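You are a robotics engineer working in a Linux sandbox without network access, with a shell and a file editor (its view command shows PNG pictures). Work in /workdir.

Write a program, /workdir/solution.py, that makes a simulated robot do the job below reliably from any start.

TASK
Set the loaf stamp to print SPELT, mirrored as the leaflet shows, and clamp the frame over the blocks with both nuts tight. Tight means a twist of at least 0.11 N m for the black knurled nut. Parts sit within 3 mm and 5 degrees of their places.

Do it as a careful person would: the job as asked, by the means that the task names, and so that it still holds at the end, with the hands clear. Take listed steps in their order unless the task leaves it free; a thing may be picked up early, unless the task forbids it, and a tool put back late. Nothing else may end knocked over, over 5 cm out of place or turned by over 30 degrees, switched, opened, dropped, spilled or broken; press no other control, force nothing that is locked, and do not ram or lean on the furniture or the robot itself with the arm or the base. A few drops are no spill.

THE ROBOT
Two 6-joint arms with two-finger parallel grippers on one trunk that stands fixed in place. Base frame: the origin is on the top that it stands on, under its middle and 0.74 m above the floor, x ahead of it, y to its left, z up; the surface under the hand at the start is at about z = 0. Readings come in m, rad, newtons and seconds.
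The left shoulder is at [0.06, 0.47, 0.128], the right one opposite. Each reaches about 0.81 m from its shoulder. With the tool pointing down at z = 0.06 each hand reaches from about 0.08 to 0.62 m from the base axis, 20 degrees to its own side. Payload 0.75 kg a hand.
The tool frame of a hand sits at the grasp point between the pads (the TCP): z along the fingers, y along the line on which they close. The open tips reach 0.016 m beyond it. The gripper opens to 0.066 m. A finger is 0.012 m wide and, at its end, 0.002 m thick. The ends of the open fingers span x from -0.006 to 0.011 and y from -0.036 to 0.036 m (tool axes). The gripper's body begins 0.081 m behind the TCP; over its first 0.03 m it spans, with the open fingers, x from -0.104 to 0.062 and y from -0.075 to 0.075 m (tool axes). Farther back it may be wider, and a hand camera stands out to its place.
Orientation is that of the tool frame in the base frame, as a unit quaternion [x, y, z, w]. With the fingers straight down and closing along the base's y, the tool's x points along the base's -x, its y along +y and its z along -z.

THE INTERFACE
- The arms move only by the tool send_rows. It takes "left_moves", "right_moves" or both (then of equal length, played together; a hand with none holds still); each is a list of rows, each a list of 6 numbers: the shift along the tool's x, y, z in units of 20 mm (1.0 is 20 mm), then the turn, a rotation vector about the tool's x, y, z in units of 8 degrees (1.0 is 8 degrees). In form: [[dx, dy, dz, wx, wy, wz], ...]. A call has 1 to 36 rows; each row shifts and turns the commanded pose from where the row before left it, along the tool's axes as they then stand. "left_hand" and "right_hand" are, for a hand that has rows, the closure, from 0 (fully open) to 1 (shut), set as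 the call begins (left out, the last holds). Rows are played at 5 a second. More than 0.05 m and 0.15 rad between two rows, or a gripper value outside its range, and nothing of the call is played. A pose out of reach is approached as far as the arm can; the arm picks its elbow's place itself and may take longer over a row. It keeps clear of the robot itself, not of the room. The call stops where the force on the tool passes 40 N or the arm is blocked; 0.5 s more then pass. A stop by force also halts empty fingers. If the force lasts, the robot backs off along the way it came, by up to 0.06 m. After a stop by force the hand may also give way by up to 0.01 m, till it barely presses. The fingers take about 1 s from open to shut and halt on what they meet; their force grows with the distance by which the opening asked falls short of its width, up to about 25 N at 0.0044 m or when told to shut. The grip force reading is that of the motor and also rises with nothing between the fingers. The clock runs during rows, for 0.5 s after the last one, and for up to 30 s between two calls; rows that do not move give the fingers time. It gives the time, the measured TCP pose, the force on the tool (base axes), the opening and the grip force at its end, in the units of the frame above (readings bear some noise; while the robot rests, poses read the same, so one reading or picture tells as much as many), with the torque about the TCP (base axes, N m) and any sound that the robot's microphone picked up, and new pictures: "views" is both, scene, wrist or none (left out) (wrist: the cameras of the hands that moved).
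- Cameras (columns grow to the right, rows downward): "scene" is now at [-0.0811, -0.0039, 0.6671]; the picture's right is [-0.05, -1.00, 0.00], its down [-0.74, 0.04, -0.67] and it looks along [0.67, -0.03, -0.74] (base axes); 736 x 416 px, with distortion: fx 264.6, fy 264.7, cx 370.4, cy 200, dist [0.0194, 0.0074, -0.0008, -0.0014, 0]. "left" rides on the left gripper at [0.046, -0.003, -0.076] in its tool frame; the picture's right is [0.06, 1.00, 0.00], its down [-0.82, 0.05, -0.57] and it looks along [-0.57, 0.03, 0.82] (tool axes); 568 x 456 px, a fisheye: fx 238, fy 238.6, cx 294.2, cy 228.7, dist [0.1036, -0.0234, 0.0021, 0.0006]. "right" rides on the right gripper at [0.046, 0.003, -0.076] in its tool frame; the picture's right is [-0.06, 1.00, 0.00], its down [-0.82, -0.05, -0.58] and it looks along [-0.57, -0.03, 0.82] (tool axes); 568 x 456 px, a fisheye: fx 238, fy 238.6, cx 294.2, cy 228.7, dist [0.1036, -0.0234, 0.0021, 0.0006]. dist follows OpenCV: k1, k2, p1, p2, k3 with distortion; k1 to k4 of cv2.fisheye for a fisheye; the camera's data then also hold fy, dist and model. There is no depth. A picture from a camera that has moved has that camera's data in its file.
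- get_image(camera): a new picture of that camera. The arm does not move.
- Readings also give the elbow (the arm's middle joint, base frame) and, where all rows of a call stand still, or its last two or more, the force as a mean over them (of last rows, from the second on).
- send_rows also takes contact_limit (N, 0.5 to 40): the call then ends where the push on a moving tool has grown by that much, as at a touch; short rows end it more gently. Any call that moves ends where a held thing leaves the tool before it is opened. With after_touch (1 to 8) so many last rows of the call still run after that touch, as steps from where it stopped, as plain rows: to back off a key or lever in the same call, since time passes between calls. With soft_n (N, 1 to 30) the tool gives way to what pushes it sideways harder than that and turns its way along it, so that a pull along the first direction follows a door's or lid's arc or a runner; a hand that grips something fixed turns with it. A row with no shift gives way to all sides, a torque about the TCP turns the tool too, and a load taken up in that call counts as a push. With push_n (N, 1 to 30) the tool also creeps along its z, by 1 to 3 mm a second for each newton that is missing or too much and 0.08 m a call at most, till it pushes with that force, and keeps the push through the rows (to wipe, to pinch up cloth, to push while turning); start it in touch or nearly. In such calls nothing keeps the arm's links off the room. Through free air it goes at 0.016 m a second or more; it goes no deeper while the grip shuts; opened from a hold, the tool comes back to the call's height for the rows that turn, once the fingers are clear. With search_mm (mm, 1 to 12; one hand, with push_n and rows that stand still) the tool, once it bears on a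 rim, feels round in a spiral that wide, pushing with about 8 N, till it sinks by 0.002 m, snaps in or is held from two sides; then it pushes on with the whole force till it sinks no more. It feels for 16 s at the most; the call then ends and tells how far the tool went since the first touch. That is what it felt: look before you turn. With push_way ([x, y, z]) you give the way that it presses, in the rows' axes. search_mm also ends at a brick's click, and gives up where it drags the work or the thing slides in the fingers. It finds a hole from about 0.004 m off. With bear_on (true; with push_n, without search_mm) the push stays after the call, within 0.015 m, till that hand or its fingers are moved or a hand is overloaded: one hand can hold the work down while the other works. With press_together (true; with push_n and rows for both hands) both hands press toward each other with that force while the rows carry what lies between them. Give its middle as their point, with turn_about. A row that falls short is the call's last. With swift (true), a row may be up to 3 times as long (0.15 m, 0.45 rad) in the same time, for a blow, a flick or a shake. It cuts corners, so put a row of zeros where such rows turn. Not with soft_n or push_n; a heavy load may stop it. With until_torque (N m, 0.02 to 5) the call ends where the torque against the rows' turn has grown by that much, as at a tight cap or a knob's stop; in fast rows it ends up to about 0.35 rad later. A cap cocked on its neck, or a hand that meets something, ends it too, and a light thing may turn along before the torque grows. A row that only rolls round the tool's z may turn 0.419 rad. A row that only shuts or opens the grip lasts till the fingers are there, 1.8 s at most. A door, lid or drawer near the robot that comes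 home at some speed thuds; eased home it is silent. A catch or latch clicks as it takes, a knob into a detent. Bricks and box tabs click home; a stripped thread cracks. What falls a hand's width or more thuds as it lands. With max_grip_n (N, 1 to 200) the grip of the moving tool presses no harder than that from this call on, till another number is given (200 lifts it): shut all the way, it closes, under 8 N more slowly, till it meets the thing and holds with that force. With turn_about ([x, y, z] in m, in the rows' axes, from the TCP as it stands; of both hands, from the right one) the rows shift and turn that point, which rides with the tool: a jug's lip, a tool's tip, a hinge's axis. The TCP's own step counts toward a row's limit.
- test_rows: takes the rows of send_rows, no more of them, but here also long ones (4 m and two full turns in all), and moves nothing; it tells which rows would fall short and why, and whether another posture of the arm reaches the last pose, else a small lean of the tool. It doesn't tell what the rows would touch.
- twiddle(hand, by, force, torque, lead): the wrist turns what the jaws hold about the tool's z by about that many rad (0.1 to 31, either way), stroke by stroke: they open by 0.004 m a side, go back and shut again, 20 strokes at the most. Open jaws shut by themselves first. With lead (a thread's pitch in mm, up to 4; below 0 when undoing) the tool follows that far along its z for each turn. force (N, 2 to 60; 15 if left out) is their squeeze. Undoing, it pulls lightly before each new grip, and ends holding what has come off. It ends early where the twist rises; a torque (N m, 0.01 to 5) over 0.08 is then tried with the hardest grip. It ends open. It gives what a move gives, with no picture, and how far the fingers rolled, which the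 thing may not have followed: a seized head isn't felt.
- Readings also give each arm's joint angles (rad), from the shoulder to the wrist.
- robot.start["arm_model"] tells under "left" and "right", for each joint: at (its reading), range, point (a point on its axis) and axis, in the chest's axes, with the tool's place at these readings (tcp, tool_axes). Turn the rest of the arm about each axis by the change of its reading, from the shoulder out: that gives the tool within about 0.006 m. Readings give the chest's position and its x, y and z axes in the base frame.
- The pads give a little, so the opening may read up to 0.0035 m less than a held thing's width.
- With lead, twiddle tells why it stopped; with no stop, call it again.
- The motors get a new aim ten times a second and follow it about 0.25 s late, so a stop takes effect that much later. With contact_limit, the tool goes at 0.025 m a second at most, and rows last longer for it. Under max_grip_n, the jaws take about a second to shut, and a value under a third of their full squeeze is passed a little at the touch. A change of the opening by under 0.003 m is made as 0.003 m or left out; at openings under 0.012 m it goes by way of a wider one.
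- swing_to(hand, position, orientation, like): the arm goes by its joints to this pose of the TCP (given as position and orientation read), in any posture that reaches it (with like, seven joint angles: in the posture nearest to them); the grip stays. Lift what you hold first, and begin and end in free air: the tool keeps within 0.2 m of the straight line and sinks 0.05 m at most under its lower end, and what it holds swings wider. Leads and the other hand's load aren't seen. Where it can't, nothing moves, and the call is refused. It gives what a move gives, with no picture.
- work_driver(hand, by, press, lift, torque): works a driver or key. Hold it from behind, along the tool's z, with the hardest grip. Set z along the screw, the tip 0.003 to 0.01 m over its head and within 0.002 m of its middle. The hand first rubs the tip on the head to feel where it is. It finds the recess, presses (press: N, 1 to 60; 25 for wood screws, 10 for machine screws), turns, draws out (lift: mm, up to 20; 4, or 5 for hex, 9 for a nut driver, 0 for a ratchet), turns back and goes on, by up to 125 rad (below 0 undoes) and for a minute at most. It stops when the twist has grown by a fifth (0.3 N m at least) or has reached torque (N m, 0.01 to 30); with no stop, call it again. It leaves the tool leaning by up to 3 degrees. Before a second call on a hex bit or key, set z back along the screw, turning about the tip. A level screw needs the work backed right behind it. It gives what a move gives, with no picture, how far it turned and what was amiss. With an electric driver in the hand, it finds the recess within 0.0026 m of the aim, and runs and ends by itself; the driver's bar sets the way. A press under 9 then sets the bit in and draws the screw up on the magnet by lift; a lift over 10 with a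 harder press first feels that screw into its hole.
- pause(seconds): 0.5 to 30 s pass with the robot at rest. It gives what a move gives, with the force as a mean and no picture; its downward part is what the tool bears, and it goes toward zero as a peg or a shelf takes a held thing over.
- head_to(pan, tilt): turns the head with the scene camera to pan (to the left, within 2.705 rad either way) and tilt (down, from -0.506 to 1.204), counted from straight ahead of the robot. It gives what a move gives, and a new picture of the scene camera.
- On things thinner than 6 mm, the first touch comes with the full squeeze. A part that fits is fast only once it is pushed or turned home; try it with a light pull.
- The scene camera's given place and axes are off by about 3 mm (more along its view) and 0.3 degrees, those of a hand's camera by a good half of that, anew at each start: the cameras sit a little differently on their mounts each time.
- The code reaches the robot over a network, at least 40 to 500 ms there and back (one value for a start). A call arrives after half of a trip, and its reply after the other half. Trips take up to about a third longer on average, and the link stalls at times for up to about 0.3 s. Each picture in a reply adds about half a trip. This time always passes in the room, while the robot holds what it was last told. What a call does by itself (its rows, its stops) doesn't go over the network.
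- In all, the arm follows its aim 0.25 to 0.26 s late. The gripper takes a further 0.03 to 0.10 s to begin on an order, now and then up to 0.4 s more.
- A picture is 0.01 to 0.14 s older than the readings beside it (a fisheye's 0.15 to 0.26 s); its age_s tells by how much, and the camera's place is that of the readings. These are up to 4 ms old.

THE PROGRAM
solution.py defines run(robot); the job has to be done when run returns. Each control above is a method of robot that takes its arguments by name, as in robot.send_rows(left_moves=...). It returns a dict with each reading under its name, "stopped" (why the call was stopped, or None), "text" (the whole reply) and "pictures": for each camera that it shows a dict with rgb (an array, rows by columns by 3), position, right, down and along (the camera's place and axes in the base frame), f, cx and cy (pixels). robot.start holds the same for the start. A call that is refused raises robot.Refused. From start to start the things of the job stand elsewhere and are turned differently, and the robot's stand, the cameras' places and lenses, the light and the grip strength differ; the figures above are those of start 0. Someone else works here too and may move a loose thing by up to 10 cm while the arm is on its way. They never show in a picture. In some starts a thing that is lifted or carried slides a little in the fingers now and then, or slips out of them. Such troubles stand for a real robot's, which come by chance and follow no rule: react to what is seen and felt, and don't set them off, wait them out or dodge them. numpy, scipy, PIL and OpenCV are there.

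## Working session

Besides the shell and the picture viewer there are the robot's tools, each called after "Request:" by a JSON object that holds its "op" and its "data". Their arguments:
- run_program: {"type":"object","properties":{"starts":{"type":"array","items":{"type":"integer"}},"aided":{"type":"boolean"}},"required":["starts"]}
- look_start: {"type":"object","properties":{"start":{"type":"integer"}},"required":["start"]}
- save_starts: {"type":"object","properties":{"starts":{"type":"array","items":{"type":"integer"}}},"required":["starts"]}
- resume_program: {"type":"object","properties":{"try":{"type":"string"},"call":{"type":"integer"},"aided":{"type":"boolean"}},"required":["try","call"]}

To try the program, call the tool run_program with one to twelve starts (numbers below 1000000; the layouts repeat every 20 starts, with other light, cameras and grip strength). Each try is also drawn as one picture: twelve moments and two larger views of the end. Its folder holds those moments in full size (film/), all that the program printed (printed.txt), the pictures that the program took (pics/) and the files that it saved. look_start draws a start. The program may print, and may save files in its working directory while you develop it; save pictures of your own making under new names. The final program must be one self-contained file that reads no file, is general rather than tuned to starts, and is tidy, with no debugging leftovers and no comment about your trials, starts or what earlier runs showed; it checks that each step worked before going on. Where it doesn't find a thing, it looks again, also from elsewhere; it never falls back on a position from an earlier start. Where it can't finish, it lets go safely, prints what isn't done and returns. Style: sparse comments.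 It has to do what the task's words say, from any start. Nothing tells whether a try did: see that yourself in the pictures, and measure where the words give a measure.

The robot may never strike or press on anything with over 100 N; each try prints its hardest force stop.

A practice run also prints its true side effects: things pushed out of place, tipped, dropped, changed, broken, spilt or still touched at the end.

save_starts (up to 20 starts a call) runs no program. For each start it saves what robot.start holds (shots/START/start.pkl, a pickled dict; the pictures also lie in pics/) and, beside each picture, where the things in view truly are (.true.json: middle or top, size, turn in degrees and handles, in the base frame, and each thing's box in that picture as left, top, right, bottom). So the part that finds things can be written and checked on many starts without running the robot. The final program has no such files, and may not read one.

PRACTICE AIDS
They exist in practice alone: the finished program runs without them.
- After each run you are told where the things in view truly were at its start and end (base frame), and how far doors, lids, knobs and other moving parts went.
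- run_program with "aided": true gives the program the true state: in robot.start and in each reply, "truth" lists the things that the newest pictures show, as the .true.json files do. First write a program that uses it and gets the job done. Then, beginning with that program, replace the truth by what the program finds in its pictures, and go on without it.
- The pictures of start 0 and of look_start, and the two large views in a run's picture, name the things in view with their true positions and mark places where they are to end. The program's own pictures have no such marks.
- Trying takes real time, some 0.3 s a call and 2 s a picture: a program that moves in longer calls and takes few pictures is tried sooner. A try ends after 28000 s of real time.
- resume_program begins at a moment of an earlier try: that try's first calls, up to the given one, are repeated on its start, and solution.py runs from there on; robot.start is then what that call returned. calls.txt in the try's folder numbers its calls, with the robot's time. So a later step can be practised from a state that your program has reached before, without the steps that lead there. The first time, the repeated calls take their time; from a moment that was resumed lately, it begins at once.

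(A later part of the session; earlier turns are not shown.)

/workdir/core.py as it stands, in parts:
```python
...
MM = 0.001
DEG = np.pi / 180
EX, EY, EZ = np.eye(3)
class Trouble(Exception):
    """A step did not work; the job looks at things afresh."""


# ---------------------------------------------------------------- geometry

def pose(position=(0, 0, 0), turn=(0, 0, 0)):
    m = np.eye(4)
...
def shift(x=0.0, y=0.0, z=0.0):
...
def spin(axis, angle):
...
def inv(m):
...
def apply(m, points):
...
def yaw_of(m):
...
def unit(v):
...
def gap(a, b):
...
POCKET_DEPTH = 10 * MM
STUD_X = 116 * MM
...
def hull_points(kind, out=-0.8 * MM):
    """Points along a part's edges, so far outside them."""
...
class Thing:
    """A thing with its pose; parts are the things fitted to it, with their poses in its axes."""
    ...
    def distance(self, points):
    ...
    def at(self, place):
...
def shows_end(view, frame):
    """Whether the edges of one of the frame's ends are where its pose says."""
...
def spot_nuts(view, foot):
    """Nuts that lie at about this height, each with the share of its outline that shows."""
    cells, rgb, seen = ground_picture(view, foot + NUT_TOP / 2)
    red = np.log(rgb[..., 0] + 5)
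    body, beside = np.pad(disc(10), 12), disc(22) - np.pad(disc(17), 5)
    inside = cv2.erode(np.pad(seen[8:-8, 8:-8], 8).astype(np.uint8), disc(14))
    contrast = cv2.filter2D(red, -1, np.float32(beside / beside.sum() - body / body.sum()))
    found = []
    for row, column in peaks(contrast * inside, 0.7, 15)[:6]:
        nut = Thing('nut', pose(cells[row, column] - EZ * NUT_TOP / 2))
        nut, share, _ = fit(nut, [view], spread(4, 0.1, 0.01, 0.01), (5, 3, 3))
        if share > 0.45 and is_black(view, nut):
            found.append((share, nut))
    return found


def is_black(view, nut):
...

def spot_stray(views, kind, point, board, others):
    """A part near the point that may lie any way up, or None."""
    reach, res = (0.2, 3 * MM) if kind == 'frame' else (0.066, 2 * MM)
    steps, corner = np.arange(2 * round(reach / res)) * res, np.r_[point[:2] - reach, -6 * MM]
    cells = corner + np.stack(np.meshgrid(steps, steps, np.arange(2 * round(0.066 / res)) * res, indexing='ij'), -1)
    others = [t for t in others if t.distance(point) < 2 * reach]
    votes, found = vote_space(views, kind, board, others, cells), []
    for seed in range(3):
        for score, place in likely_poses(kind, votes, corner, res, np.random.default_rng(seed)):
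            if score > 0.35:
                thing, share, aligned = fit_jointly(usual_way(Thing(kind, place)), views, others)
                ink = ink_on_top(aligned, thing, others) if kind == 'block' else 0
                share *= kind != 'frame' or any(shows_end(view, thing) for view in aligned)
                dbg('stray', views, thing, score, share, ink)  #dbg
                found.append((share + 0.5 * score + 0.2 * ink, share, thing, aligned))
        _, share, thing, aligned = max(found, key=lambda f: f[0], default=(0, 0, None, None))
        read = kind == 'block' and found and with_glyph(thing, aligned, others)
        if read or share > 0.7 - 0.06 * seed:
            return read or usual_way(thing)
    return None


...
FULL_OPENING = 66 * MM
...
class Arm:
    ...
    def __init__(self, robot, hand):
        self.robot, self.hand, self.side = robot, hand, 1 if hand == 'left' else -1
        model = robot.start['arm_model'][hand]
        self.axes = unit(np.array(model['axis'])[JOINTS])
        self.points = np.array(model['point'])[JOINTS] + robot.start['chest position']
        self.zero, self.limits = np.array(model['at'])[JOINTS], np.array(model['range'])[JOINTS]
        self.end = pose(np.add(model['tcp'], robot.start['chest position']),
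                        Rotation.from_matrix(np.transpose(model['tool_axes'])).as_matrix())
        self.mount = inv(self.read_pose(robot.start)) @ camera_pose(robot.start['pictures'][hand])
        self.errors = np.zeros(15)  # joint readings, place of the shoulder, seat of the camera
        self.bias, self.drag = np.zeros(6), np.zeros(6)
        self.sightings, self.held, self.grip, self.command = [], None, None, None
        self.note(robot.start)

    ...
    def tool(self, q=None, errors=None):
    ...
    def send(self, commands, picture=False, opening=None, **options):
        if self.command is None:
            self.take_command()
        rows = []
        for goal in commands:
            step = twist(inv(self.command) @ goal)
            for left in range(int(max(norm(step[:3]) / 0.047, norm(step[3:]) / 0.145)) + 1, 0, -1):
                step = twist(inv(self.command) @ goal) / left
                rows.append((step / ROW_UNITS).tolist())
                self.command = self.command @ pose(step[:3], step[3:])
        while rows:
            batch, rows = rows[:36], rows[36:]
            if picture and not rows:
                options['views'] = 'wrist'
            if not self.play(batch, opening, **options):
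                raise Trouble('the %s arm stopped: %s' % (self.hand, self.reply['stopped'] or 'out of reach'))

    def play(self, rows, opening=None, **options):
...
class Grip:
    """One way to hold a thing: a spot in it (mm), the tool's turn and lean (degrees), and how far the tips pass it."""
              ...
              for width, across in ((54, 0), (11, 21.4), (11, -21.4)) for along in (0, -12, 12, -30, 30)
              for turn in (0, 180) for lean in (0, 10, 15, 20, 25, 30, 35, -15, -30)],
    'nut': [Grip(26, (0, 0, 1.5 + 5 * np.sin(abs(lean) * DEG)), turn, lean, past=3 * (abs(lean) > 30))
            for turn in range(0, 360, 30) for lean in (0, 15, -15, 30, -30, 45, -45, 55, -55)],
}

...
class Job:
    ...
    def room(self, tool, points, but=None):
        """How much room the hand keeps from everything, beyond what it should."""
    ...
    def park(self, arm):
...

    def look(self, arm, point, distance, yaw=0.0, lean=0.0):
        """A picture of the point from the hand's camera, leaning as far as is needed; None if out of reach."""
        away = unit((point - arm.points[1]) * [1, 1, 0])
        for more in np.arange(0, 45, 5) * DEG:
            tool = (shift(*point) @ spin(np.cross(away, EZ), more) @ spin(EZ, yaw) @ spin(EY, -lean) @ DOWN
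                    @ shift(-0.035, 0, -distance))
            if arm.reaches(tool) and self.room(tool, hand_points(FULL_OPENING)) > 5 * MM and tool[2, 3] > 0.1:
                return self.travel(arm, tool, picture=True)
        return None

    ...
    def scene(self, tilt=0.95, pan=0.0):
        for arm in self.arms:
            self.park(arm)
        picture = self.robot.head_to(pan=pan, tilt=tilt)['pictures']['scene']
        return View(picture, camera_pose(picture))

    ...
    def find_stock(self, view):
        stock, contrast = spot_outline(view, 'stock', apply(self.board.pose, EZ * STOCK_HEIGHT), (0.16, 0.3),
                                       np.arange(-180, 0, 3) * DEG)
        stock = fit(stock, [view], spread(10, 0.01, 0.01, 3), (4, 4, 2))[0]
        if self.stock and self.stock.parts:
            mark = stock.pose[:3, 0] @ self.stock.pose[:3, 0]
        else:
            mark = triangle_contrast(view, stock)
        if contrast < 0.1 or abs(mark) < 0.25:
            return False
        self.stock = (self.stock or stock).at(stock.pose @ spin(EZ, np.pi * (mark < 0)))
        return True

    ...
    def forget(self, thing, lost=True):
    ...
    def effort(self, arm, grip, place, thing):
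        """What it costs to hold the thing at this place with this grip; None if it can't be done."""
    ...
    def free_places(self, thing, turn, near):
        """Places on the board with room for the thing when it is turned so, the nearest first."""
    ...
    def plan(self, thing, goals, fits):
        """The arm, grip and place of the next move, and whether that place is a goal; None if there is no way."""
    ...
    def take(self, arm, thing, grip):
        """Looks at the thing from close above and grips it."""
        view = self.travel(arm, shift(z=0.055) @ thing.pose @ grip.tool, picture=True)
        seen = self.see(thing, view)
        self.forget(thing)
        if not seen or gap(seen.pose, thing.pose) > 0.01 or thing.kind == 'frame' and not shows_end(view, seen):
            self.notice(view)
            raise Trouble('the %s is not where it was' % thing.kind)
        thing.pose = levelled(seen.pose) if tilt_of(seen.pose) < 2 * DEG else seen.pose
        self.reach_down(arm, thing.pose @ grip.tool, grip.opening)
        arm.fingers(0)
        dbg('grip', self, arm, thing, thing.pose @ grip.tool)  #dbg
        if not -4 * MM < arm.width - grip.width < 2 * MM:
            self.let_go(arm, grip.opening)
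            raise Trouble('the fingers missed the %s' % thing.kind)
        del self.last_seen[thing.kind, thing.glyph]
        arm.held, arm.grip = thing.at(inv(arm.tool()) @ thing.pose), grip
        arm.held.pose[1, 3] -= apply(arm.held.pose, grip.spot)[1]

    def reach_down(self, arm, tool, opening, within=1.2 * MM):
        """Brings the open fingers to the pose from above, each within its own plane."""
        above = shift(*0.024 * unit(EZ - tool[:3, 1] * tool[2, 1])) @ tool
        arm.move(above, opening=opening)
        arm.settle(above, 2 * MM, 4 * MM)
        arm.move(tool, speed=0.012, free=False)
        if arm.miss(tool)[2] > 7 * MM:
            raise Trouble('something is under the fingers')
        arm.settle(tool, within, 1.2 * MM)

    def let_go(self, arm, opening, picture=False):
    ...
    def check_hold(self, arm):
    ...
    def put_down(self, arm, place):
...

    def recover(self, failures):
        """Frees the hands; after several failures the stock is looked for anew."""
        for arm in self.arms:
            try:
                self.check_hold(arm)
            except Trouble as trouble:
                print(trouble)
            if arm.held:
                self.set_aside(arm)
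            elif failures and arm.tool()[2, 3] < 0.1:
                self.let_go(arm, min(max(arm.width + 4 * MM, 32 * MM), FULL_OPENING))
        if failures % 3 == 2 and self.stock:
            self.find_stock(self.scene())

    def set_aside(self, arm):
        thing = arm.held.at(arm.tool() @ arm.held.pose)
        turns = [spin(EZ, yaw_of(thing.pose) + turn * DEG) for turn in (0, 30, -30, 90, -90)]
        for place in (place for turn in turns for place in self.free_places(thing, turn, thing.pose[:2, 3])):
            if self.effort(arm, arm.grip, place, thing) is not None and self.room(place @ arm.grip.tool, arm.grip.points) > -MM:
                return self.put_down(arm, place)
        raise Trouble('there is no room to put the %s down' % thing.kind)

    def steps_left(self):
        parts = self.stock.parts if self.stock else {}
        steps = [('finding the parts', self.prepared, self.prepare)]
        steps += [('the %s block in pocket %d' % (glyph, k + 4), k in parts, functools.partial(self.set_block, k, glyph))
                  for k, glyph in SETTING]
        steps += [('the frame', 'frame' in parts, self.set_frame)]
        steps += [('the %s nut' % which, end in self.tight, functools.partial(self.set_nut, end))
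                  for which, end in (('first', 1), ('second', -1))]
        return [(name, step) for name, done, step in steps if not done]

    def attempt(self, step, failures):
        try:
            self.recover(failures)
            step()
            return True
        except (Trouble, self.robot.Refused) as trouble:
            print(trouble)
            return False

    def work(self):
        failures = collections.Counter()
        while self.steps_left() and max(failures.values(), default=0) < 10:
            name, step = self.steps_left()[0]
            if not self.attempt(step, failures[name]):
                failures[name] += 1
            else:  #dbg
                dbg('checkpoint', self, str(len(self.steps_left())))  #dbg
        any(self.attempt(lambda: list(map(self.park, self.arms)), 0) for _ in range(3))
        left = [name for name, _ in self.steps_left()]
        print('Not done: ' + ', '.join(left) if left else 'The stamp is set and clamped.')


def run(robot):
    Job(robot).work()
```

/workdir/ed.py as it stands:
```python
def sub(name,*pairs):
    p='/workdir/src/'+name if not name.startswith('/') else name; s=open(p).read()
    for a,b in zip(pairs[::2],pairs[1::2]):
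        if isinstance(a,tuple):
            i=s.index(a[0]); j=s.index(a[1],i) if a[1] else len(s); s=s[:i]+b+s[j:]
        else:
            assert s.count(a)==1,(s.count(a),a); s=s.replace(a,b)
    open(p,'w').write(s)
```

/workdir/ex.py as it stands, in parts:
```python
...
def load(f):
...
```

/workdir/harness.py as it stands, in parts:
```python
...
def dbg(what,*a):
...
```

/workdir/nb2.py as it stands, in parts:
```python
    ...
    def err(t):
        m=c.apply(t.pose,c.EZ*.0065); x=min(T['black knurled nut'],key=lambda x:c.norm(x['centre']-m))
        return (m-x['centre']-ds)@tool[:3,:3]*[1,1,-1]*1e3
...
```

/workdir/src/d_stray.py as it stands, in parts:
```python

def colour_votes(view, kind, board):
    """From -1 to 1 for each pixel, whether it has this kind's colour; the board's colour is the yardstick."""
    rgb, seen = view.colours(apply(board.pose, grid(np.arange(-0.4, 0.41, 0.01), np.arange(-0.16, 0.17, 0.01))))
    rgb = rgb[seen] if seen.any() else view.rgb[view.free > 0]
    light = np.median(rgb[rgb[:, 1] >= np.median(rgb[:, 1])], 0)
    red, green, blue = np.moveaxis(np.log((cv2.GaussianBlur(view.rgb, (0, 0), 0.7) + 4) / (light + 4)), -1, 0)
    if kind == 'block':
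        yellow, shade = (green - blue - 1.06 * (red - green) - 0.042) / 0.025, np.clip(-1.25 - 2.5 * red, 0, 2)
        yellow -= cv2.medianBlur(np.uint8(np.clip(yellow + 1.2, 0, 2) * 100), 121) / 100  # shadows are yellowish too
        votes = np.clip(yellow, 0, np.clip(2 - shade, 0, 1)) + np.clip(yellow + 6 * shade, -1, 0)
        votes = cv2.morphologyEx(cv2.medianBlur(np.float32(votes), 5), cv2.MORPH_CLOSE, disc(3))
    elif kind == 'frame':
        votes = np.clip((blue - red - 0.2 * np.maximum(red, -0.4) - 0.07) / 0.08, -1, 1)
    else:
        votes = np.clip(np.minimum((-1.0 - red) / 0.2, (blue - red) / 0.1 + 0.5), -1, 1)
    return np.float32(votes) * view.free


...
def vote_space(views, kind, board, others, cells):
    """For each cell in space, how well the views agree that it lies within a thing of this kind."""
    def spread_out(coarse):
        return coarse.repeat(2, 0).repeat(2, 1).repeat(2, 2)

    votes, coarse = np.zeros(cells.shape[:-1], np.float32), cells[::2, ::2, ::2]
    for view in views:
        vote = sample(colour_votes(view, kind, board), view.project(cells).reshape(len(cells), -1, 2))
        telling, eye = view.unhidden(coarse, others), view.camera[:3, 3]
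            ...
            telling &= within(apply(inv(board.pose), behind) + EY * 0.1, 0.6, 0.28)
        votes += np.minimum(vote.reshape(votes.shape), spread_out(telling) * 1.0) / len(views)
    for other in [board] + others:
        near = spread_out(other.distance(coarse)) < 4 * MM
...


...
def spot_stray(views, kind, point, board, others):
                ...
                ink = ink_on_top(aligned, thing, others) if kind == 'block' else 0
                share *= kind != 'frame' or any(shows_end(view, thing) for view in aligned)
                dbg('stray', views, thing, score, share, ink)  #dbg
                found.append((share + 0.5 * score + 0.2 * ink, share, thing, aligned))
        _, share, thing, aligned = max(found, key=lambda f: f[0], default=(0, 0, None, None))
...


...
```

```bash
cd /workdir && grep 'see nut None 0.[0-6]' runs/02[7-9]_*/log.txt runs/03*/log.txt | grep -v 033_start14 | sed 's/runs.//;s/log.txt://;s/black knur//' | cut -c1-110 | head -40;  export OMP_NUM_THREADS=1; python3 ex.py 6 runs/033_start5/ex/275.pkl
```

```text
027_start11/[212]   see nut None 0.45  False  d[-2.   0.8 -6.3] yaw 46.8 tilt 0.2/0
027_start11/[322]   see nut None 0.43  False  d[-2.  -3.1 -5.7] yaw -59.2 tilt 0.5/0
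027_start13/[179]   see nut None 0.39  False  d[ 0.7 -0.7 -6. ] yaw -84.2 tilt 0.4/0
027_start13/[293]   see nut None 0.46  False  d[ 2.4 -5.1 -5.8] yaw 76.0 tilt 0.4/0
027_start15/[199]   see nut None 0.44  False  d[ 0.9  5.8 -6.5] yaw 38.6 tilt 0.3/0
027_start15/[299]   see nut None 0.00  False  d[ -8.  -48.4  -0.5] yaw 23.8 tilt 0.0/0
027_start15/[314]   see nut None 0.46  False  d[ 0.6  0.3 -5.7] yaw 57.4 tilt 0.1/0
028_start1/[182]   see nut None 0.53  True  d[ 8.8 -2.3 -5.8] yaw 26.4 tilt 0.1/0
028_start1/[293]   see nut None 0.51  True  d[ 7.3 -7.  -5.7] yaw -55.9 tilt 0.5/0
028_start12/[203]   see nut None 0.41  False  d[-1.8 -0.4 -6. ] yaw -73.1 tilt 0.2/0
028_start12/[304]   see nut None 0.40  False  d[ 2.1  5.1 -5.7] yaw -53.7 tilt 0.6/0
028_start14/[191]   see nut None 0.45  False  d[ 5.8 -3.2 -5.6] yaw -67.0 tilt 0.2/0
028_start14/[298]   see nut None 0.49  False  d[ 5.5 -3.2 -6.2] yaw 50.1 tilt 0.4/0
028_start16/[214]   see nut None 0.40  False  d[ 0.9 -1.  -2.5] yaw -83.2 tilt 0.4/0
028_start16/[321]   see nut None 0.52  True  d[ 2.2 -0.3 -5.3] yaw -3.4 tilt 0.2/0
028_start2/[141]   see nut None 0.00  False  d[-60.9 -27.2  -0.5] yaw -6.0 tilt 0.0/0
028_start2/[163]   see nut None 0.45  False  d[14.6  8.2 -5.8] yaw 28.0 tilt 0.1/0
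028_start2/[296]   see nut None 0.40  False  d[13.8  2.7 -5.8] yaw 79.7 tilt 0.5/0
028_start3/[182]   see nut None 0.42  False  d[ 1.7 -1.6 -6.7] yaw -71.1 tilt 0.2/0
028_start3/[183]   see nut None 0.69  True  d[ 6.4 -3.1 -7. ] yaw -71.2 tilt 0.5/0
028_start3/[294]   see nut None 0.44  False  d[ 0.  -6.5 -5.5] yaw 46.9 tilt 0.6/0
028_start4/[224]   see nut None 0.47  False  d[ 2.4  2.  -6.2] yaw 48.2 tilt 0.3/0
028_start4/[225]   see nut None 0.60  True  d[ 8.2  1.  -5.3] yaw 48.0 tilt 0.2/0
028_start4/[370]   see nut None 0.39  False  d[ 2.7 -2.3 -5.9] yaw 54.8 tilt 0.6/0
028_start8/[180]   see nut None 0.42  False  d[ 3.5  3.7 -6.2] yaw 30.0 tilt 0.1/0
028_start8/[302]   see nut None 0.45  False  d[ 3.3  3.4 -5.5] yaw -40.2 tilt 0.4/0
029_start4/[1]   see nut None 0.62  True  d[ 2.1 -0.2 -0.2] yaw 20.0 tilt 0.5/0
030_start10/[199]   see nut None 0.50  True  d[ 2.2  1.1 -0.1] yaw -76.2 tilt 0.2/0
030_start10/[305]   see nut None 0.43  False  d[ 1.   1.4 -0.9] yaw 82.7 tilt 0.4/0
030_start17/[197]   see nut None 0.49  False  d[ 0.   0.1 -0.1] yaw 65.9 tilt 0.2/0
030_start17/[295]   see nut None 0.35  False  d[-0.6  1.2 -1. ] yaw -17.1 tilt 0.4/0
030_start5/[239]   see nut None 0.43  False  d[4.8 5.9 0.2] yaw -57.8 tilt 0.2/0
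030_start5/[361]   see nut None 0.41  False  d[ 3.9  5.2 -1.6] yaw 48.9 tilt 0.2/0
030_start6/[201]   see nut None 0.49  False  d[ 2.8 -4.1 -0.8] yaw 46.5 tilt 0.3/0
030_start6/[306]   see nut None 0.41  False  d[ 3.3 -3.5 -0.9] yaw -40.7 tilt 0.1/0
032_start12/[245]   see nut None 0.36  False  d[-1.2  2.7 -0.5] yaw -63.8 tilt 0.4/0
032_start12/[345]   see nut None 0.46  False  d[3.2 2.4 2.4] yaw -53.9 tilt 0.2/0
032_start12/[346]   see nut None 0.65  True  d[ 2.7  3.2 -1.2] yaw -53.8 tilt 0.2/0
032_start12/[434]   see nut None 0.54  True  d[2.4 3.1 1.5] yaw -82.3 tilt 0.2/0
032_start18/[204]   see nut None 0.43  False  d[ 3.8 -0.2  0.1] yaw -11.1 tilt 0.2/0
33_5/275 frame 4 14s BAD None keeper fr d[-23.  -2.   0.] yaw 0 tilt 54/58 0.45 0.78 0.00 | true at [] 
    0.45 0.78 0.00 (np.False_, 'keeper fr d[-23.  -2.   0.] yaw 0 tilt 54/58')
    0.45 0.78 0.00 (np.False_, 'keeper fr d[-23.  -1.   0.] yaw 0 tilt 54/58')
    0.45 0.00 0.00 (np.False_, 'keeper fr d[ 6. -3. 29.] yaw 0 tilt 35/58')
    0.44 0.00 0.00 (np.False_, 'keeper fr d[-32.  -3.  10.] yaw 2 tilt 19/58')
    0.43 0.00 0.00 (np.False_, 'keeper fr d[ 6. 14. 28.] yaw 0 tilt 35/58')
    0.42 0.00 0.00 (np.False_, 'keeper fr d[-32.  -5.   9.] yaw 2 tilt 18/58')
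```

View /tmp/m.png

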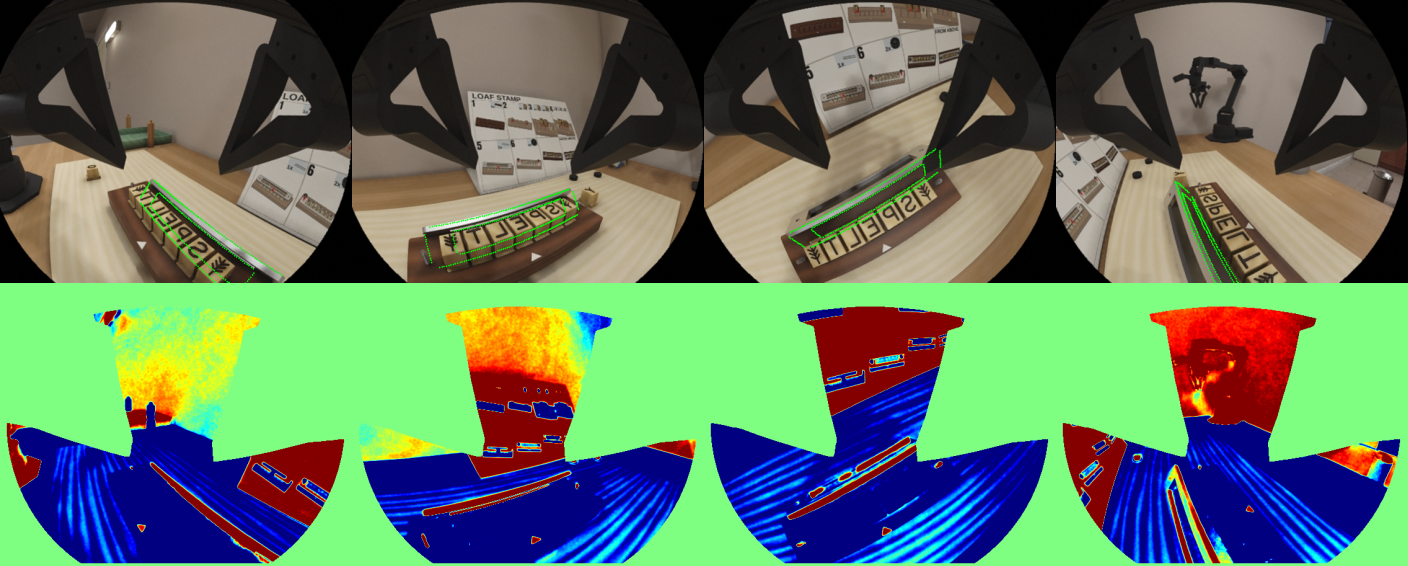

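```bash
cd /workdir && python3 - <<'E'
import glob,pickle,harness
fs=[f for f in sorted(glob.glob('runs/0[23][0-9]_*/ex/*.pkl')) if f[5:8]>='026']
out=[f for f in fs if pickle.load(open(f,'rb'))[0]=='frame']
import collections
by=collections.defaultdict(list)
for f in out: by[f.split('/')[1]].append(f)
print({k:len(v) for k,v in by.items()})
E
python3 - <<'E'
from ed import sub
sub('d_stray.py',
"""                share *= kind != 'frame' or any(shows_end(view, thing) for view in aligned)
""",
"""                share *= kind != 'frame' or any(shows_end(view, thing) for view in aligned)
                share *= all(t.distance(apply(thing.pose, hull_points(kind))).min() > -13 * MM for t in others)
""",
"""        votes += np.minimum(vote.reshape(votes.shape), spread_out(telling) * 1.0) / len(views)
""",
"""        vote = vote.reshape(votes.shape)
        votes += np.where(spread_out(telling), vote, HID * np.minimum(vote, 0)) / len(views)
""","def colour_votes","import os; HID=float(os.environ.get('HID',1))  #dbg\ndef colour_votes")
E
./build.sh; export OMP_NUM_THREADS=1; for h in 1 0.3 0; do echo $h; HID=$h python3 ex.py 0 runs/033_start5/ex/{275,282,287,293}.pkl; done
```

```text
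{'026_start0': 1, '026_start11': 1, '026_start13': 1, '026_start15': 1, '027_start11': 1, '027_start13': 1, '027_start15': 1, '028_start1': 1, '028_start12': 1, '028_start14': 1, '028_start16': 3, '028_start2': 1, '028_start3': 2, '028_start4': 1, '028_start8': 1, '030_start10': 3, '030_start17': 2, '030_start5': 2, '030_start6': 2, '030_start7': 2, '030_start9': 28, '032_start12': 3, '032_start13': 1, '032_start18': 2, '032_start2': 2, '032_start6': 3, '032_start7': 4, '033_start1': 3, '033_start14': 3, '033_start16': 2, '033_start19': 4, '033_start3': 2, '033_start4': 2, '033_start5': 11, '033_start8': 2}
1
33_5/275 frame 4 31s BAD None keeper fr d[-31. -17.  11.] yaw 0 tilt 24/58 0.41 0.61 0.00 | true at [] 
33_5/282 frame 4 31s BAD None keeper fr d[-5. -8. -6.] yaw 0 tilt 55/58 0.44 0.70 0.00 | true at [] 
33_5/287 frame 4 32s BAD None keeper fr d[-35.  44.  16.] yaw 1 tilt 2/58 0.43 0.61 0.00 | true at [] 
33_5/293 frame 4 21s BAD None keeper fr d[-5. -9. -7.] yaw 0 tilt 55/58 0.45 0.68 0.00 | true at [] 
0.3
33_5/275 frame 4 33s BAD None keeper fr d[-32. -14.  16.] yaw 0 tilt 5/58 0.40 0.64 0.00 | true at [] 
33_5/282 frame 4 24s BAD None keeper fr d[ -7.  43. -18.] yaw 0 tilt 63/58 0.48 0.68 0.00 | true at [] 
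33_5/287 frame 4 22s BAD None keeper fr d[-34.  21.  17.] yaw 0 tilt 1/58 0.42 0.65 0.00 | true at [11] 0.42 0.49 0.00
33_5/293 frame 4 32s BAD None keeper fr d[ -7.  17. -18.] yaw 0 tilt 63/58 0.45 0.70 0.00 | true at [10] 0.44 0.00 0.00
0
33_5/275 frame 4 30s BAD None keeper fr d[  6.  31. -21.] yaw 0 tilt 89/58 0.55 0.64 0.00 | true at [] 
33_5/282 frame 4 12s BAD None keeper fr d[  3.  37. -28.] yaw 0 tilt 68/58 0.48 0.71 0.00 | true at [] 
33_5/287 frame 4 34s BAD None keeper fr d[ -3.  44. -16.] yaw 0 tilt 80/58 0.58 0.64 0.00 | true at [] 
33_5/293 frame 4 31s BAD None None  | true at [] 
```

```bash
cd /workdir && cat > slips.py <<'E'
import glob,pickle,re,sys,numpy as np
for d in sorted(glob.glob('runs/*/')):
    if d[5:8]<(sys.argv[1] if len(sys.argv)>1 else '000'): continue
    try: L=open(d+'log.txt').read() 
    except: L=''
    try: st,log=pickle.load(open(d+'rec.pkl','rb'))
    except Exception as e: continue
    for i,(n,kw,r) in enumerate(log):
        if isinstance(r,tuple) or not r.get('stopped') or 'left the tool' not in r['stopped']: continue
        h='left' if 'left_moves' in kw else 'right'
        j=i-1
        while j>0 and not (log[j][1].get(h+'_hand',0)>.9): j-=1
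        print(d[5:-1],i+1,r['stopped'][:18],'of',len(kw[h+'_moves']),'calls since grip',i-j,'dt %.1f'%(r['t']-log[j][2]['t']),'w %.0f'%(log[j][2][h+'_width']*1e3),'from',log[j][2][h+'_position'],'at',r[h+'_position'])
E
python3 slips.py
```

```text
016_start3 84 stopped in row 13  of 13 calls since grip 3 dt 7.3 w 26 from [0.3724, -0.0535, 0.0707] at [0.3716, -0.055, 0.0711]
021_start1 150 stopped in row 16  of 35 calls since grip 1 dt 4.5 w 54 from [0.4794, 0.0717, 0.0347] at [0.428, 0.0714, 0.1238]
023_start4 160 stopped in row 5 ( of 5 calls since grip 12 dt 23.3 w 53 from [0.4874, 0.0404, 0.0384] at [0.3657, 0.0672, 0.1045]
028_start16 126 stopped in row 5 ( of 16 calls since grip 1 dt 1.7 w 53 from [0.4853, 0.0926, 0.027] at [0.4858, 0.092, 0.0996]
028_start3 143 stopped in row 5 ( of 16 calls since grip 1 dt 2.2 w 54 from [0.4899, 0.1291, 0.0287] at [0.4907, 0.1284, 0.121]
030_start10 160 stopped in row 6 ( of 16 calls since grip 1 dt 2.0 w 54 from [0.4923, 0.0527, 0.0355] at [0.4924, 0.0511, 0.1193]
030_start9 36 stopped in row 6 ( of 26 calls since grip 1 dt 2.4 w 29 from [0.4359, 0.2525, 0.0454] at [0.4304, 0.2454, 0.1222]
033_start1 177 stopped in row 19  of 20 calls since grip 1 dt 4.6 w 10 from [0.469, 0.0878, 0.0304] at [0.2693, 0.0204, 0.0411]
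033_start14 149 stopped in row 5 ( of 17 calls since grip 1 dt 1.9 w 54 from [0.4931, 0.1455, 0.0276] at [0.4931, 0.1455, 0.1142]
```

```bash
cd /workdir && python3 - <<'E'
from ed import sub
sub('d_stray.py',
"""                share *= all(t.distance(apply(thing.pose, hull_points(kind))).min() > -13 * MM for t in others)
""",
"""                share *= not any(t.kind == 'stock' and sinks_into(thing, t) for t in others)
""",
"""        vote = vote.reshape(votes.shape)
        votes += np.where(spread_out(telling), vote, HID * np.minimum(vote, 0)) / len(views)
""",
"""        votes += np.minimum(vote.reshape(votes.shape), spread_out(telling) * 1.0) / len(views)
""","import os; HID=float(os.environ.get('HID',1))  #dbg\n","",
"def spot_stray(views",
'''def sinks_into(thing, stock):
    depth = -stock.distance(apply(thing.pose, hull_points(thing.kind))).min()
    return depth > 5 * MM + POCKET_DEPTH * (thing.kind != 'frame')


def spot_stray(views''')
sub('d_spot.py',"if share > 0.45 and is_black(view, nut):","if share > 0.7 and is_black(view, nut):")
sub('a_geometry.py','''    """A step did not work; the job looks at things afresh."""
''','''    """A step did not work; the job looks at things afresh."""


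class Blocked(Trouble):
    """An arm ran into something."""
''')
sub('e_arm.py',
"""                raise Trouble('the %s arm stopped: %s' % (self.hand, self.reply['stopped'] or 'out of reach'))
""",
"""                why = self.reply['stopped'] or 'out of reach'
                trouble = Blocked if 'force' in why or 'blocked' in why else Trouble
                raise trouble('the %s arm stopped: %s' % (self.hand, why))
""",
"self.sightings, self.held, self.grip, self.command = [], None, None, None",
"self.sightings, self.command = [], None\n        self.held = self.grip = self.taken_at = None")
sub('f_job.py',
"""              for turn in (0, 180) for lean in (0, 10, 15, 20, 25, 30, 35, -15, -30)],
""",
"""              for turn in (0, 180) for lean in (0, 10, 15, 20, 25, 30, 35, -15, -30)]
             + [Grip(35.4, (along, 0, 2), turn, lean, cost=16)
                for along in (-115.3, 115.3) for turn in (90, 270) for lean in (0, 15, -15, 30, -30)],
""",
'''        """Brings the open fingers to the pose from above, each within its own plane."""
        above = shift(*0.024 * unit(EZ - tool[:3, 1] * tool[2, 1])) @ tool
''',
'''        """Brings the open fingers to the pose along their own direction."""
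        above = tool @ shift(z=-0.024)
''',
"arm.held, arm.grip = thing.at(inv(arm.tool()) @ thing.pose), grip",
"arm.held, arm.grip, arm.taken_at = thing.at(inv(arm.tool()) @ thing.pose), grip, thing.pose",
"""        self.stock = (self.stock or stock).at(stock.pose @ spin(EZ, np.pi * (mark < 0)))
""",
"""        place = stock.pose @ spin(EZ, np.pi * (mark < 0))
        if not self.stock or gap(place @ shift(STUD_X), self.stock.pose @ shift(STUD_X)) + gap(place, self.stock.pose) > 0.015:
            self.stock = (self.stock or stock).at(place)
""",
("    def recover(self, failures):","    def steps_left(self):"),
'''    def recover(self, failures):
        """Frees the hands; after several failures the stock is looked for anew."""
        for arm in self.arms:
            try:
                self.check_hold(arm)
                if arm.held:
                    self.set_aside(arm)
            except Trouble as trouble:
                print(trouble)
            if arm.held:
                self.forget(arm.held.at(arm.tool() @ arm.held.pose))
            if arm.held or failures and arm.tool()[2, 3] < 0.1:
                self.let_go(arm, min(max(arm.width + 4 * MM, 32 * MM), FULL_OPENING))
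        if failures > 1 and self.stock:
            self.find_stock(self.scene())

    def set_aside(self, arm):
        """Puts the held thing back on the board, unless it is already in its pocket or on its stud."""
        def suits(place):
            return (self.effort(arm, arm.grip, place, thing) is not None
                    and self.room(place @ arm.grip.tool, arm.grip.points) > -MM)

        thing = arm.held.at(arm.tool() @ arm.held.pose)
        if self.stock.distance(thing.pose[:3, 3]) > MM:
            turns = [spin(EZ, yaw_of(thing.pose) + turn * DEG) for turn in (0, 30, -30, 90, -90)]
            places = (place for turn in turns for place in self.free_places(thing, turn, thing.pose[:2, 3]))
            self.put_down(arm, next(filter(suits, places), arm.taken_at))

''',
("    def attempt(self, step, failures):","def run(robot):"),
'''    def attempt(self, step, failures):
        """Tries a step and gives what it adds to the count of failures."""
        try:
            self.recover(failures)
            step()
            return 0
        except (Trouble, self.robot.Refused) as trouble:
            print(trouble)
            return 4 if isinstance(trouble, Blocked) else 1

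    def work(self):
        failures = collections.Counter()
        while self.steps_left() and max(failures.values(), default=0) < 10:
            name, step = self.steps_left()[0]
            before = failures[name]  #dbg
            failures[name] += self.attempt(step, failures[name])
            if failures[name] == before:  #dbg
                dbg('checkpoint', self, str(len(self.steps_left())))  #dbg
        for _ in range(2):
            if not self.attempt(self.stand_clear, bool(self.steps_left())):
                break
        left = [name for name, _ in self.steps_left()]
        print('Not done: ' + ', '.join(left) if left else 'The stamp is set and clamped.')


''',
"""    def look(self, arm, point""",
"""    def stand_clear(self):
        for arm in self.arms:
            self.park(arm)

    def look(self, arm, point""",
"""        for arm in self.arms:
            self.park(arm)
        picture = self.robot.head_to""",
"""        self.stand_clear()
        picture = self.robot.head_to""")
E
./build.sh; export OMP_NUM_THREADS=1; python3 ex.py 0 runs/033_start5/ex/{275,282,287,293}.pkl; cat > /tmp/p2.py <<'E'
import sys; sys.path.insert(0,'/workdir')
import pickle,time,numpy as np,harness as H,core as c
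from core import *
job=pickle.load(open('/workdir/runs/033_start5/ck/3.pkl','rb'))
job.loose=[t for t in job.loose if t.kind!='frame']
for y,tilt in ((.054,58),(-.054,58),(.05,80),(.06,40)):
    s=np.sign(y); t=Thing('frame',job.stock.pose@shift(-.015*0+.015,y,.037-.044)@spin(EX,-s*tilt*DEG)@shift(z=-.004))
    t0=time.time(); m=job.plan(t,[job.stock.pose,job.stock.pose@spin(EZ,np.pi)],lambda *_:True)
    print(y,tilt,m and (m[0].hand,m[1].width,m[1].spot,m[1].turn,m[1].lean,m[2][:3,3],m[3]),time.time()-t0)
E
python3 /tmp/p2.py
```

```text
33_5/275 frame 4 34s BAD None keeper fr d[-34.  -4.  19.] yaw 0 tilt 2/58 0.41 0.59 0.00 | true at [] 
33_5/282 frame 4 34s BAD None keeper fr d[-5. -8. -6.] yaw 0 tilt 55/58 0.44 0.70 0.00 | true at [] 
33_5/287 frame 4 32s BAD None keeper fr d[-35.  44.  16.] yaw 1 tilt 2/58 0.43 0.61 0.00 | true at [] 
33_5/293 frame 4 25s BAD None keeper fr d[-5. -9. -7.] yaw 0 tilt 55/58 0.45 0.68 0.00 | true at [] 
0.054 58 ('left', 0.0354, array([-0.1,  0. ,  0. ]), 90, 15, array([ 0.3, -0. ,  0. ]), False) 7.4599573612213135
-0.054 58 ('right', 0.0354, array([0.1, 0. , 0. ]), 90, 0, array([ 0.3, -0. ,  0. ]), False) 9.432847499847412
0.05 80 None 2.701359272003174
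0.06 40 ('left', 0.054, array([0., 0., 0.]), 0, 10, array([0.4, 0.2, 0. ]), True) 3.0021860599517822/tmp/p2.py:4: DeprecationWarning: Pickle, copy, and deepcopy support will be removed from itertools in Python 3.14.
  job=pickle.load(open('/workdir/runs/033_start5/ck/3.pkl','rb'))
```

Request:
{"op": "run_program", "data": {"starts": [3,5,14,13], "aided": true}}

```text
start 3: the program ran to its end; ended at 1254 s after 432 calls; force stops 1, the hardest at 40 N; side effects: none; picture: runs/034_start3/film.png
truly, at the start (base frame, m): walnut stamp stock middle [0.365, 0.07, 0.038], turned -90.0 degrees; letter-p block middle [0.31, 0.27, 0.031], turned -90.0 degrees; wheat-ear block middle [0.398, 0.241, 0.031], turned 85.0 degrees; letter-t block middle [0.404, 0.363, 0.03], turned 76.0 degrees; letter-l block middle [0.31, -0.13, 0.03], turned -88.0 degrees; wheat-ear block middle [0.318, -0.242, 0.031], turned 170.0 degrees; letter-s block middle [0.418, -0.295, 0.031], turned -25.0 degrees; letter-e block middle [0.441, 0.315, 0.03], turned 84.0 degrees; keeper frame middle [0.49, 0.136, 0.016], turned 96.0 degrees; black knurled nut middle [0.363, -0.185, 0.019], turned 114.0 degrees; black knurled nut middle [0.518, -0.273, 0.019], turned -9.0 degrees; letter-y block middle [0.39, -0.13, 0.031], turned -94.0 degrees; loaf stamp board middle [0.37, 0.07, 0.006], turned -90.0 degrees; loaf stamp leaflet middle [0.645, -0.17, 0.133], turned -90.0 degrees; letter-o block middle [0.31, 0.335, 0.031], turned -93.0 degrees
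truly, at the end (base frame, m): walnut stamp stock middle [0.341, -0.016, 0.038], turned -95.0 degrees; letter-p block middle [0.338, -0.044, 0.053], turned -95.0 degrees; wheat-ear block middle [0.347, 0.068, 0.053], turned -95.0 degrees; letter-t block middle [0.345, 0.04, 0.052], turned -95.0 degrees; letter-l block middle [0.343, 0.012, 0.052], turned -95.0 degrees; wheat-ear block middle [0.334, -0.099, 0.053], turned -95.0 degrees; letter-s block middle [0.336, -0.072, 0.053], turned -94.0 degrees; letter-e block middle [0.341, -0.016, 0.052], turned -95.0 degrees; keeper frame middle [0.34, -0.015, 0.048], turned 85.0 degrees; black knurled nut middle [0.331, -0.131, 0.058], turned 94.0 degrees; black knurled nut middle [0.35, 0.1, 0.058], turned 55.0 degrees; letter-o block middle [0.31, 0.335, 0.031], turned -93.0 degrees; letter-y block middle [0.402, -0.126, 0.031], turned -89.0 degrees; loaf stamp board middle [0.37, 0.07, 0.006], turned -90.0 degrees; napkin middle [0.548, -0.566, 0.026], its own corners [[0.475, -0.494, 0.001], [0.531, -0.617, 0.001], [0.5, -0.658, 0.01], [0.69, -0.5, 0.003]], 23% lying open; dark trug handle middle [0.425, 0.69, 0.008], turned -90.0 degrees
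the right arm stopped: injected drop
the block slipped from the fingers
the block is not where it was
the left arm stopped: injected drop
the block slipped from the fingers
the left arm stopped: injected drop
the frame slipped from the fingers
the right arm stopped: injected drop
the nut slipped from the fingers
the nut in the hand is not made out
the right arm stopped: stopped in row 11 (right hand): the force on the tool passed its limit at 40 N (the readings are from after the stop); the commanded pose is now the measured one
The stamp is set and clamped.
calls 424 t 1254.1 cpu 77 10:28 9:42 8:57 7:84 6:104 5:113 4:143 3:161 2:182 1:313 0:423
[119] INJECT drop L row 4 of 18 [0.3011, -0.0904, 0.115] [([0.303, -0.135, 0.03], -76.0, 0)]
[148] INJECT drop T row 15 of 33 [0.3833, 0.2184, 0.1201] [([0.38, 0.262, 0.03], -12.0, 0)]
[174] INJECT drop frame row 1 of 5 [0.3633, 0.0604, 0.0956] [([0.364, 0.068, 0.048], 90.0, 0)]
[197] INJECT drop nut row 1 of 5 [0.3705, -0.0555, 0.0864] [([0.364, 0.068, 0.038], -90.0, 0), ([0.364, -0.048, 0.065], 114.0, 0), ([0.518, -0.273, 0.

start 5: the program ran to its end; ended at 1259 s after 468 calls; force stops 0; side effects: none; picture: runs/034_start5/film.png
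truly, at the start (base frame, m): walnut stamp stock middle [0.365, 0.17, 0.038], turned -90.0 degrees; letter-p block middle [0.31, 0.37, 0.031], turned -90.0 degrees; wheat-ear block middle [0.528, 0.308, 0.031], turned -90.0 degrees; letter-t block middle [0.429, 0.442, 0.03], turned 162.0 degrees; letter-l block middle [0.31, -0.03, 0.03], turned -88.0 degrees; wheat-ear block middle [0.324, -0.084, 0.031], turned -8.0 degrees; letter-s block middle [0.354, -0.186, 0.031], turned -105.0 degrees; letter-e block middle [0.431, 0.382, 0.03], turned -146.0 degrees; keeper frame middle [0.485, 0.14, 0.016], turned -90.0 degrees; black knurled nut middle [0.469, -0.202, 0.019], turned -16.0 degrees; black knurled nut middle [0.5, -0.108, 0.019], turned -90.0 degrees; letter-y block middle [0.39, -0.03, 0.031], turned -94.0 degrees; loaf stamp board middle [0.37, 0.17, 0.006], turned -90.0 degrees; loaf stamp leaflet middle [0.649, -0.045, 0.133], turned -90.0 degrees; letter-o block middle [0.31, 0.435, 0.031], turned -93.0 degrees
truly, at the end (base frame, m): walnut stamp stock middle [0.365, 0.17, 0.038], turned -90.0 degrees; letter-p block middle [0.365, 0.143, 0.053], turned -90.0 degrees; wheat-ear block middle [0.366, 0.254, 0.053], turned -90.0 degrees; letter-t block middle [0.365, 0.226, 0.052], turned -90.0 degrees; letter-l block middle [0.365, 0.198, 0.052], turned -90.0 degrees; wheat-ear block middle [0.365, 0.087, 0.053], turned -90.0 degrees; letter-s block middle [0.365, 0.114, 0.053], turned -90.0 degrees; letter-e block middle [0.365, 0.17, 0.052], turned -90.0 degrees; keeper frame middle [0.365, 0.171, 0.048], turned -90.0 degrees; black knurled nut middle [0.365, 0.286, 0.058], turned -35.0 degrees; black knurled nut middle [0.365, 0.054, 0.058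], turned -106.0 degrees; letter-o block middle [0.31, 0.435, 0.031], turned -93.0 degrees; loaf stamp board middle [0.37, 0.17, 0.006], turned -90.0 degrees; napkin middle [0.548, -0.466, 0.026], its own corners [[0.475, -0.394, 0.001], [0.531, -0.517, 0.001], [0.5, -0.558, 0.01], [0.69, -0.4, 0.003]], 23% lying open; letter-y block middle [0.39, -0.03, 0.031], turned -94.0 degrees
the right arm stopped: injected drop
the block slipped from the fingers
the left arm stopped: injected drop
the block slipped from the fingers
the left arm stopped: injected drop
the frame slipped from the fingers
the left arm stopped: injected drop
the nut slipped from the fingers
The stamp is set and clamped.
calls 460 t 1259.4 cpu 102 10:28 9:39 8:72 7:109 6:124 5:138 4:157 3:181 2:228 1:351 0:459
[79] INJECT drop S row 5 of 20 [0.3098, -0.1177, 0.1198] [([0.355, -0.166, 0.031], -104.0, 0)]
[164] INJECT drop T row 15 of 36 [0.41, 0.3817, 0.1228] [([0.43, 0.394, 0.03], 110.0, 0)]
[190] INJECT drop frame row 6 of 16 [0.4125, 0.1556, 0.1219] [([0.444, 0.151, 0.016], -90.0, 0)]
[249] INJECT drop nut row 6 of 14 [0.3181, 0.0181, 0.1178] [([0.365, 0.17, 0.038], -90.0, 0), ([0.469, -0.202, 0.019], -16.0, 0), ([0.276, 0.002, 0.01

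start 14: the program ran to its end; ended at 1058 s after 378 calls; force stops 0; side effects: none; picture: runs/034_start14/film.png
truly, at the start (base frame, m): walnut stamp stock middle [0.33, 0.156, 0.038], turned 96.0 degrees; letter-p block middle [0.31, 0.37, 0.031], turned -90.0 degrees; wheat-ear block middle [0.435, 0.378, 0.031], turned -38.0 degrees; letter-t block middle [0.456, 0.308, 0.03], turned -16.0 degrees; letter-l block middle [0.31, -0.03, 0.03], turned -88.0 degrees; wheat-ear block middle [0.31, -0.095, 0.031], turned 88.0 degrees; letter-s block middle [0.41, -0.155, 0.031], turned -101.0 degrees; letter-e block middle [0.508, 0.357, 0.03], turned 98.0 degrees; keeper frame middle [0.485, 0.14, 0.016], turned -90.0 degrees; black knurled nut middle [0.493, -0.167, 0.019], turned 165.0 degrees; black knurled nut middle [0.474, -0.064, 0.019], turned -67.0 degrees; letter-y block middle [0.39, -0.03, 0.031], turned -94.0 degrees; loaf stamp board middle [0.37, 0.17, 0.006], turned -90.0 degrees; letter-o block middle [0.31, 0.435, 0.031], turned -93.0 degrees; loaf stamp leaflet middle [0.645, -0.07, 0.133], turned -90.0 degrees
truly, at the end (base frame, m): walnut stamp stock middle [0.331, 0.157, 0.038], turned 95.0 degrees; letter-p block middle [0.328, 0.185, 0.053], turned 95.0 degrees; wheat-ear block middle [0.323, 0.24, 0.053], turned 95.0 degrees; letter-t block middle [0.336, 0.101, 0.052], turned 95.0 degrees; letter-l block middle [0.334, 0.129, 0.052], turned 95.0 degrees; wheat-ear block middle [0.339, 0.074, 0.053], turned 95.0 degrees; letter-s block middle [0.326, 0.213, 0.053], turned -85.0 degrees; letter-e block middle [0.331, 0.157, 0.052], turned 96.0 degrees; keeper frame middle [0.331, 0.157, 0.048], turned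 -85.0 degrees; black knurled nut middle [0.342, 0.041, 0.058], turned 155.0 degrees; black knurled nut middle [0.32, 0.272, 0.058], turned -96.0 degrees; letter-o block middle [0.31, 0.435, 0.031], turned -93.0 degrees; loaf stamp board middle [0.37, 0.17, 0.006], turned -90.0 degrees; napkin middle [0.548, -0.466, 0.026], its own corners [[0.475, -0.394, 0.001], [0.531, -0.517, 0.001], [0.5, -0.558, 0.01], [0.69, -0.4, 0.003]], 23% lying open; letter-y block middle [0.39, -0.03, 0.031], turned -94.0 degrees
the right arm stopped: injected drop
the block slipped from the fingers
the left arm stopped: injected drop
the left arm stopped: injected drop
the frame slipped from the fingers
the right arm stopped: injected drop
The stamp is set and clamped.
calls 370 t 1057.8 cpu 70 10:28 9:45 8:58 7:91 6:105 5:115 4:145 3:156 2:171 1:274 0:369
[64] INJECT drop S row 7 of 21 [0.3071, -0.06, 0.1241] [([0.35, -0.1, 0.031], -97.0, 0)]
[124] INJECT drop L row 1 of 7 [0.3369, 0.1312, 0.0866] [([0.331, 0.13, 0.062], 96.0, 19)]
[163] INJECT drop frame row 1 of 6 [0.3339, 0.1618, 0.0907] [([0.33, 0.157, 0.048], -84.0, 0)]
[178] INJECT drop nut row 1 of 6 [0.2479, 0.011, 0.0314] [([0.33, 0.156, 0.038], 96.0, 0), ([0.493, -0.167, 0.019], 165.0, 0), ([0.256, 0.01, 0.019],

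start 13: the program ran to its end; ended at 1429 s after 482 calls; force stops 0; side effects: none; picture: runs/034_start13/film.png
truly, at the start (base frame, m): walnut stamp stock middle [0.365, 0.07, 0.038], turned -90.0 degrees; letter-p block middle [0.323, 0.247, 0.031], turned -121.0 degrees; wheat-ear block middle [0.399, 0.397, 0.031], turned -12.0 degrees; letter-t block middle [0.466, 0.386, 0.03], turned 88.0 degrees; letter-l block middle [0.31, -0.142, 0.03], turned -132.0 degrees; wheat-ear block middle [0.31, -0.195, 0.031], turned 88.0 degrees; letter-s block middle [0.355, -0.271, 0.031], turned -39.0 degrees; letter-e block middle [0.432, 0.333, 0.03], turned -116.0 degrees; keeper frame middle [0.485, 0.04, 0.016], turned -90.0 degrees; black knurled nut middle [0.419, -0.301, 0.019], turned 141.0 degrees; black knurled nut middle [0.463, -0.128, 0.019], turned -60.0 degrees; loaf stamp board middle [0.37, 0.07, 0.006], turned -90.0 degrees; letter-y block middle [0.39, -0.13, 0.031], turned -94.0 degrees; letter-o block middle [0.31, 0.335, 0.031], turned -93.0 degrees; loaf stamp leaflet middle [0.645, -0.17, 0.133], turned -90.0 degrees
truly, at the end (base frame, m): walnut stamp stock middle [0.368, 0.069, 0.038], turned -90.0 degrees; letter-p block middle [0.367, 0.041, 0.053], turned -91.0 degrees; wheat-ear block middle [0.368, 0.153, 0.053], turned -90.0 degrees; letter-t block middle [0.368, 0.125, 0.052], turned -91.0 degrees; letter-l block middle [0.368, 0.097, 0.052], turned -91.0 degrees; wheat-ear block middle [0.367, -0.015, 0.053], turned -91.0 degrees; letter-s block middle [0.367, 0.014, 0.053], turned -91.0 degrees; letter-e block middle [0.368, 0.069, 0.052], turned -91.0 degrees; keeper frame middle [0.368, 0.068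, 0.048], turned -90.0 degrees; black knurled nut middle [0.369, 0.185, 0.058], turned 25.0 degrees; black knurled nut middle [0.367, -0.047, 0.058], turned -78.0 degrees; letter-o block middle [0.31, 0.335, 0.031], turned -93.0 degrees; letter-y block middle [0.39, -0.13, 0.031], turned -94.0 degrees; loaf stamp board middle [0.37, 0.07, 0.006], turned -90.0 degrees; napkin middle [0.548, -0.566, 0.026], its own corners [[0.475, -0.494, 0.001], [0.531, -0.617, 0.001], [0.5, -0.658, 0.01], [0.69, -0.5, 0.003]], 23% lying open; dark trug handle middle [0.425, 0.69, 0.008], turned -90.0 degrees
the block is not where it was
the left arm stopped: injected drop
the block slipped from the fingers
the left arm stopped: injected drop
the block slipped from the fingers
the left arm stopped: injected drop
the frame slipped from the fingers
the right arm stopped: injected drop
the nut slipped from the fingers
The stamp is set and clamped.
calls 474 t 1429.1 cpu 116 10:29 9:50 8:71 7:84 6:96 5:117 4:142 3:209 2:255 1:361 0:473
[101] INJECT drop E row 7 of 20 [0.3994, 0.1965, 0.1225] [([0.414, 0.253, 0.03], -108.0, 0)]
[148] INJECT drop T row 1 of 8 [0.3667, 0.1208, 0.0882] [([0.351, 0.126, 0.058], -90.0, 66)]
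[222] INJECT drop frame row 5 of 16 [0.4348, 0.049, 0.12] [([0.483, 0.041, 0.016], -90.0, 0)]
[262] INJECT drop nut row 2 of 7 [0.3609, -0.0417, 0.089] [([0.366, 0.07, 0.038], -90.0, 0), ([0.419, -0.301, 0.019], 141.0, 0), ([0.366, -0.046, 0.06
```

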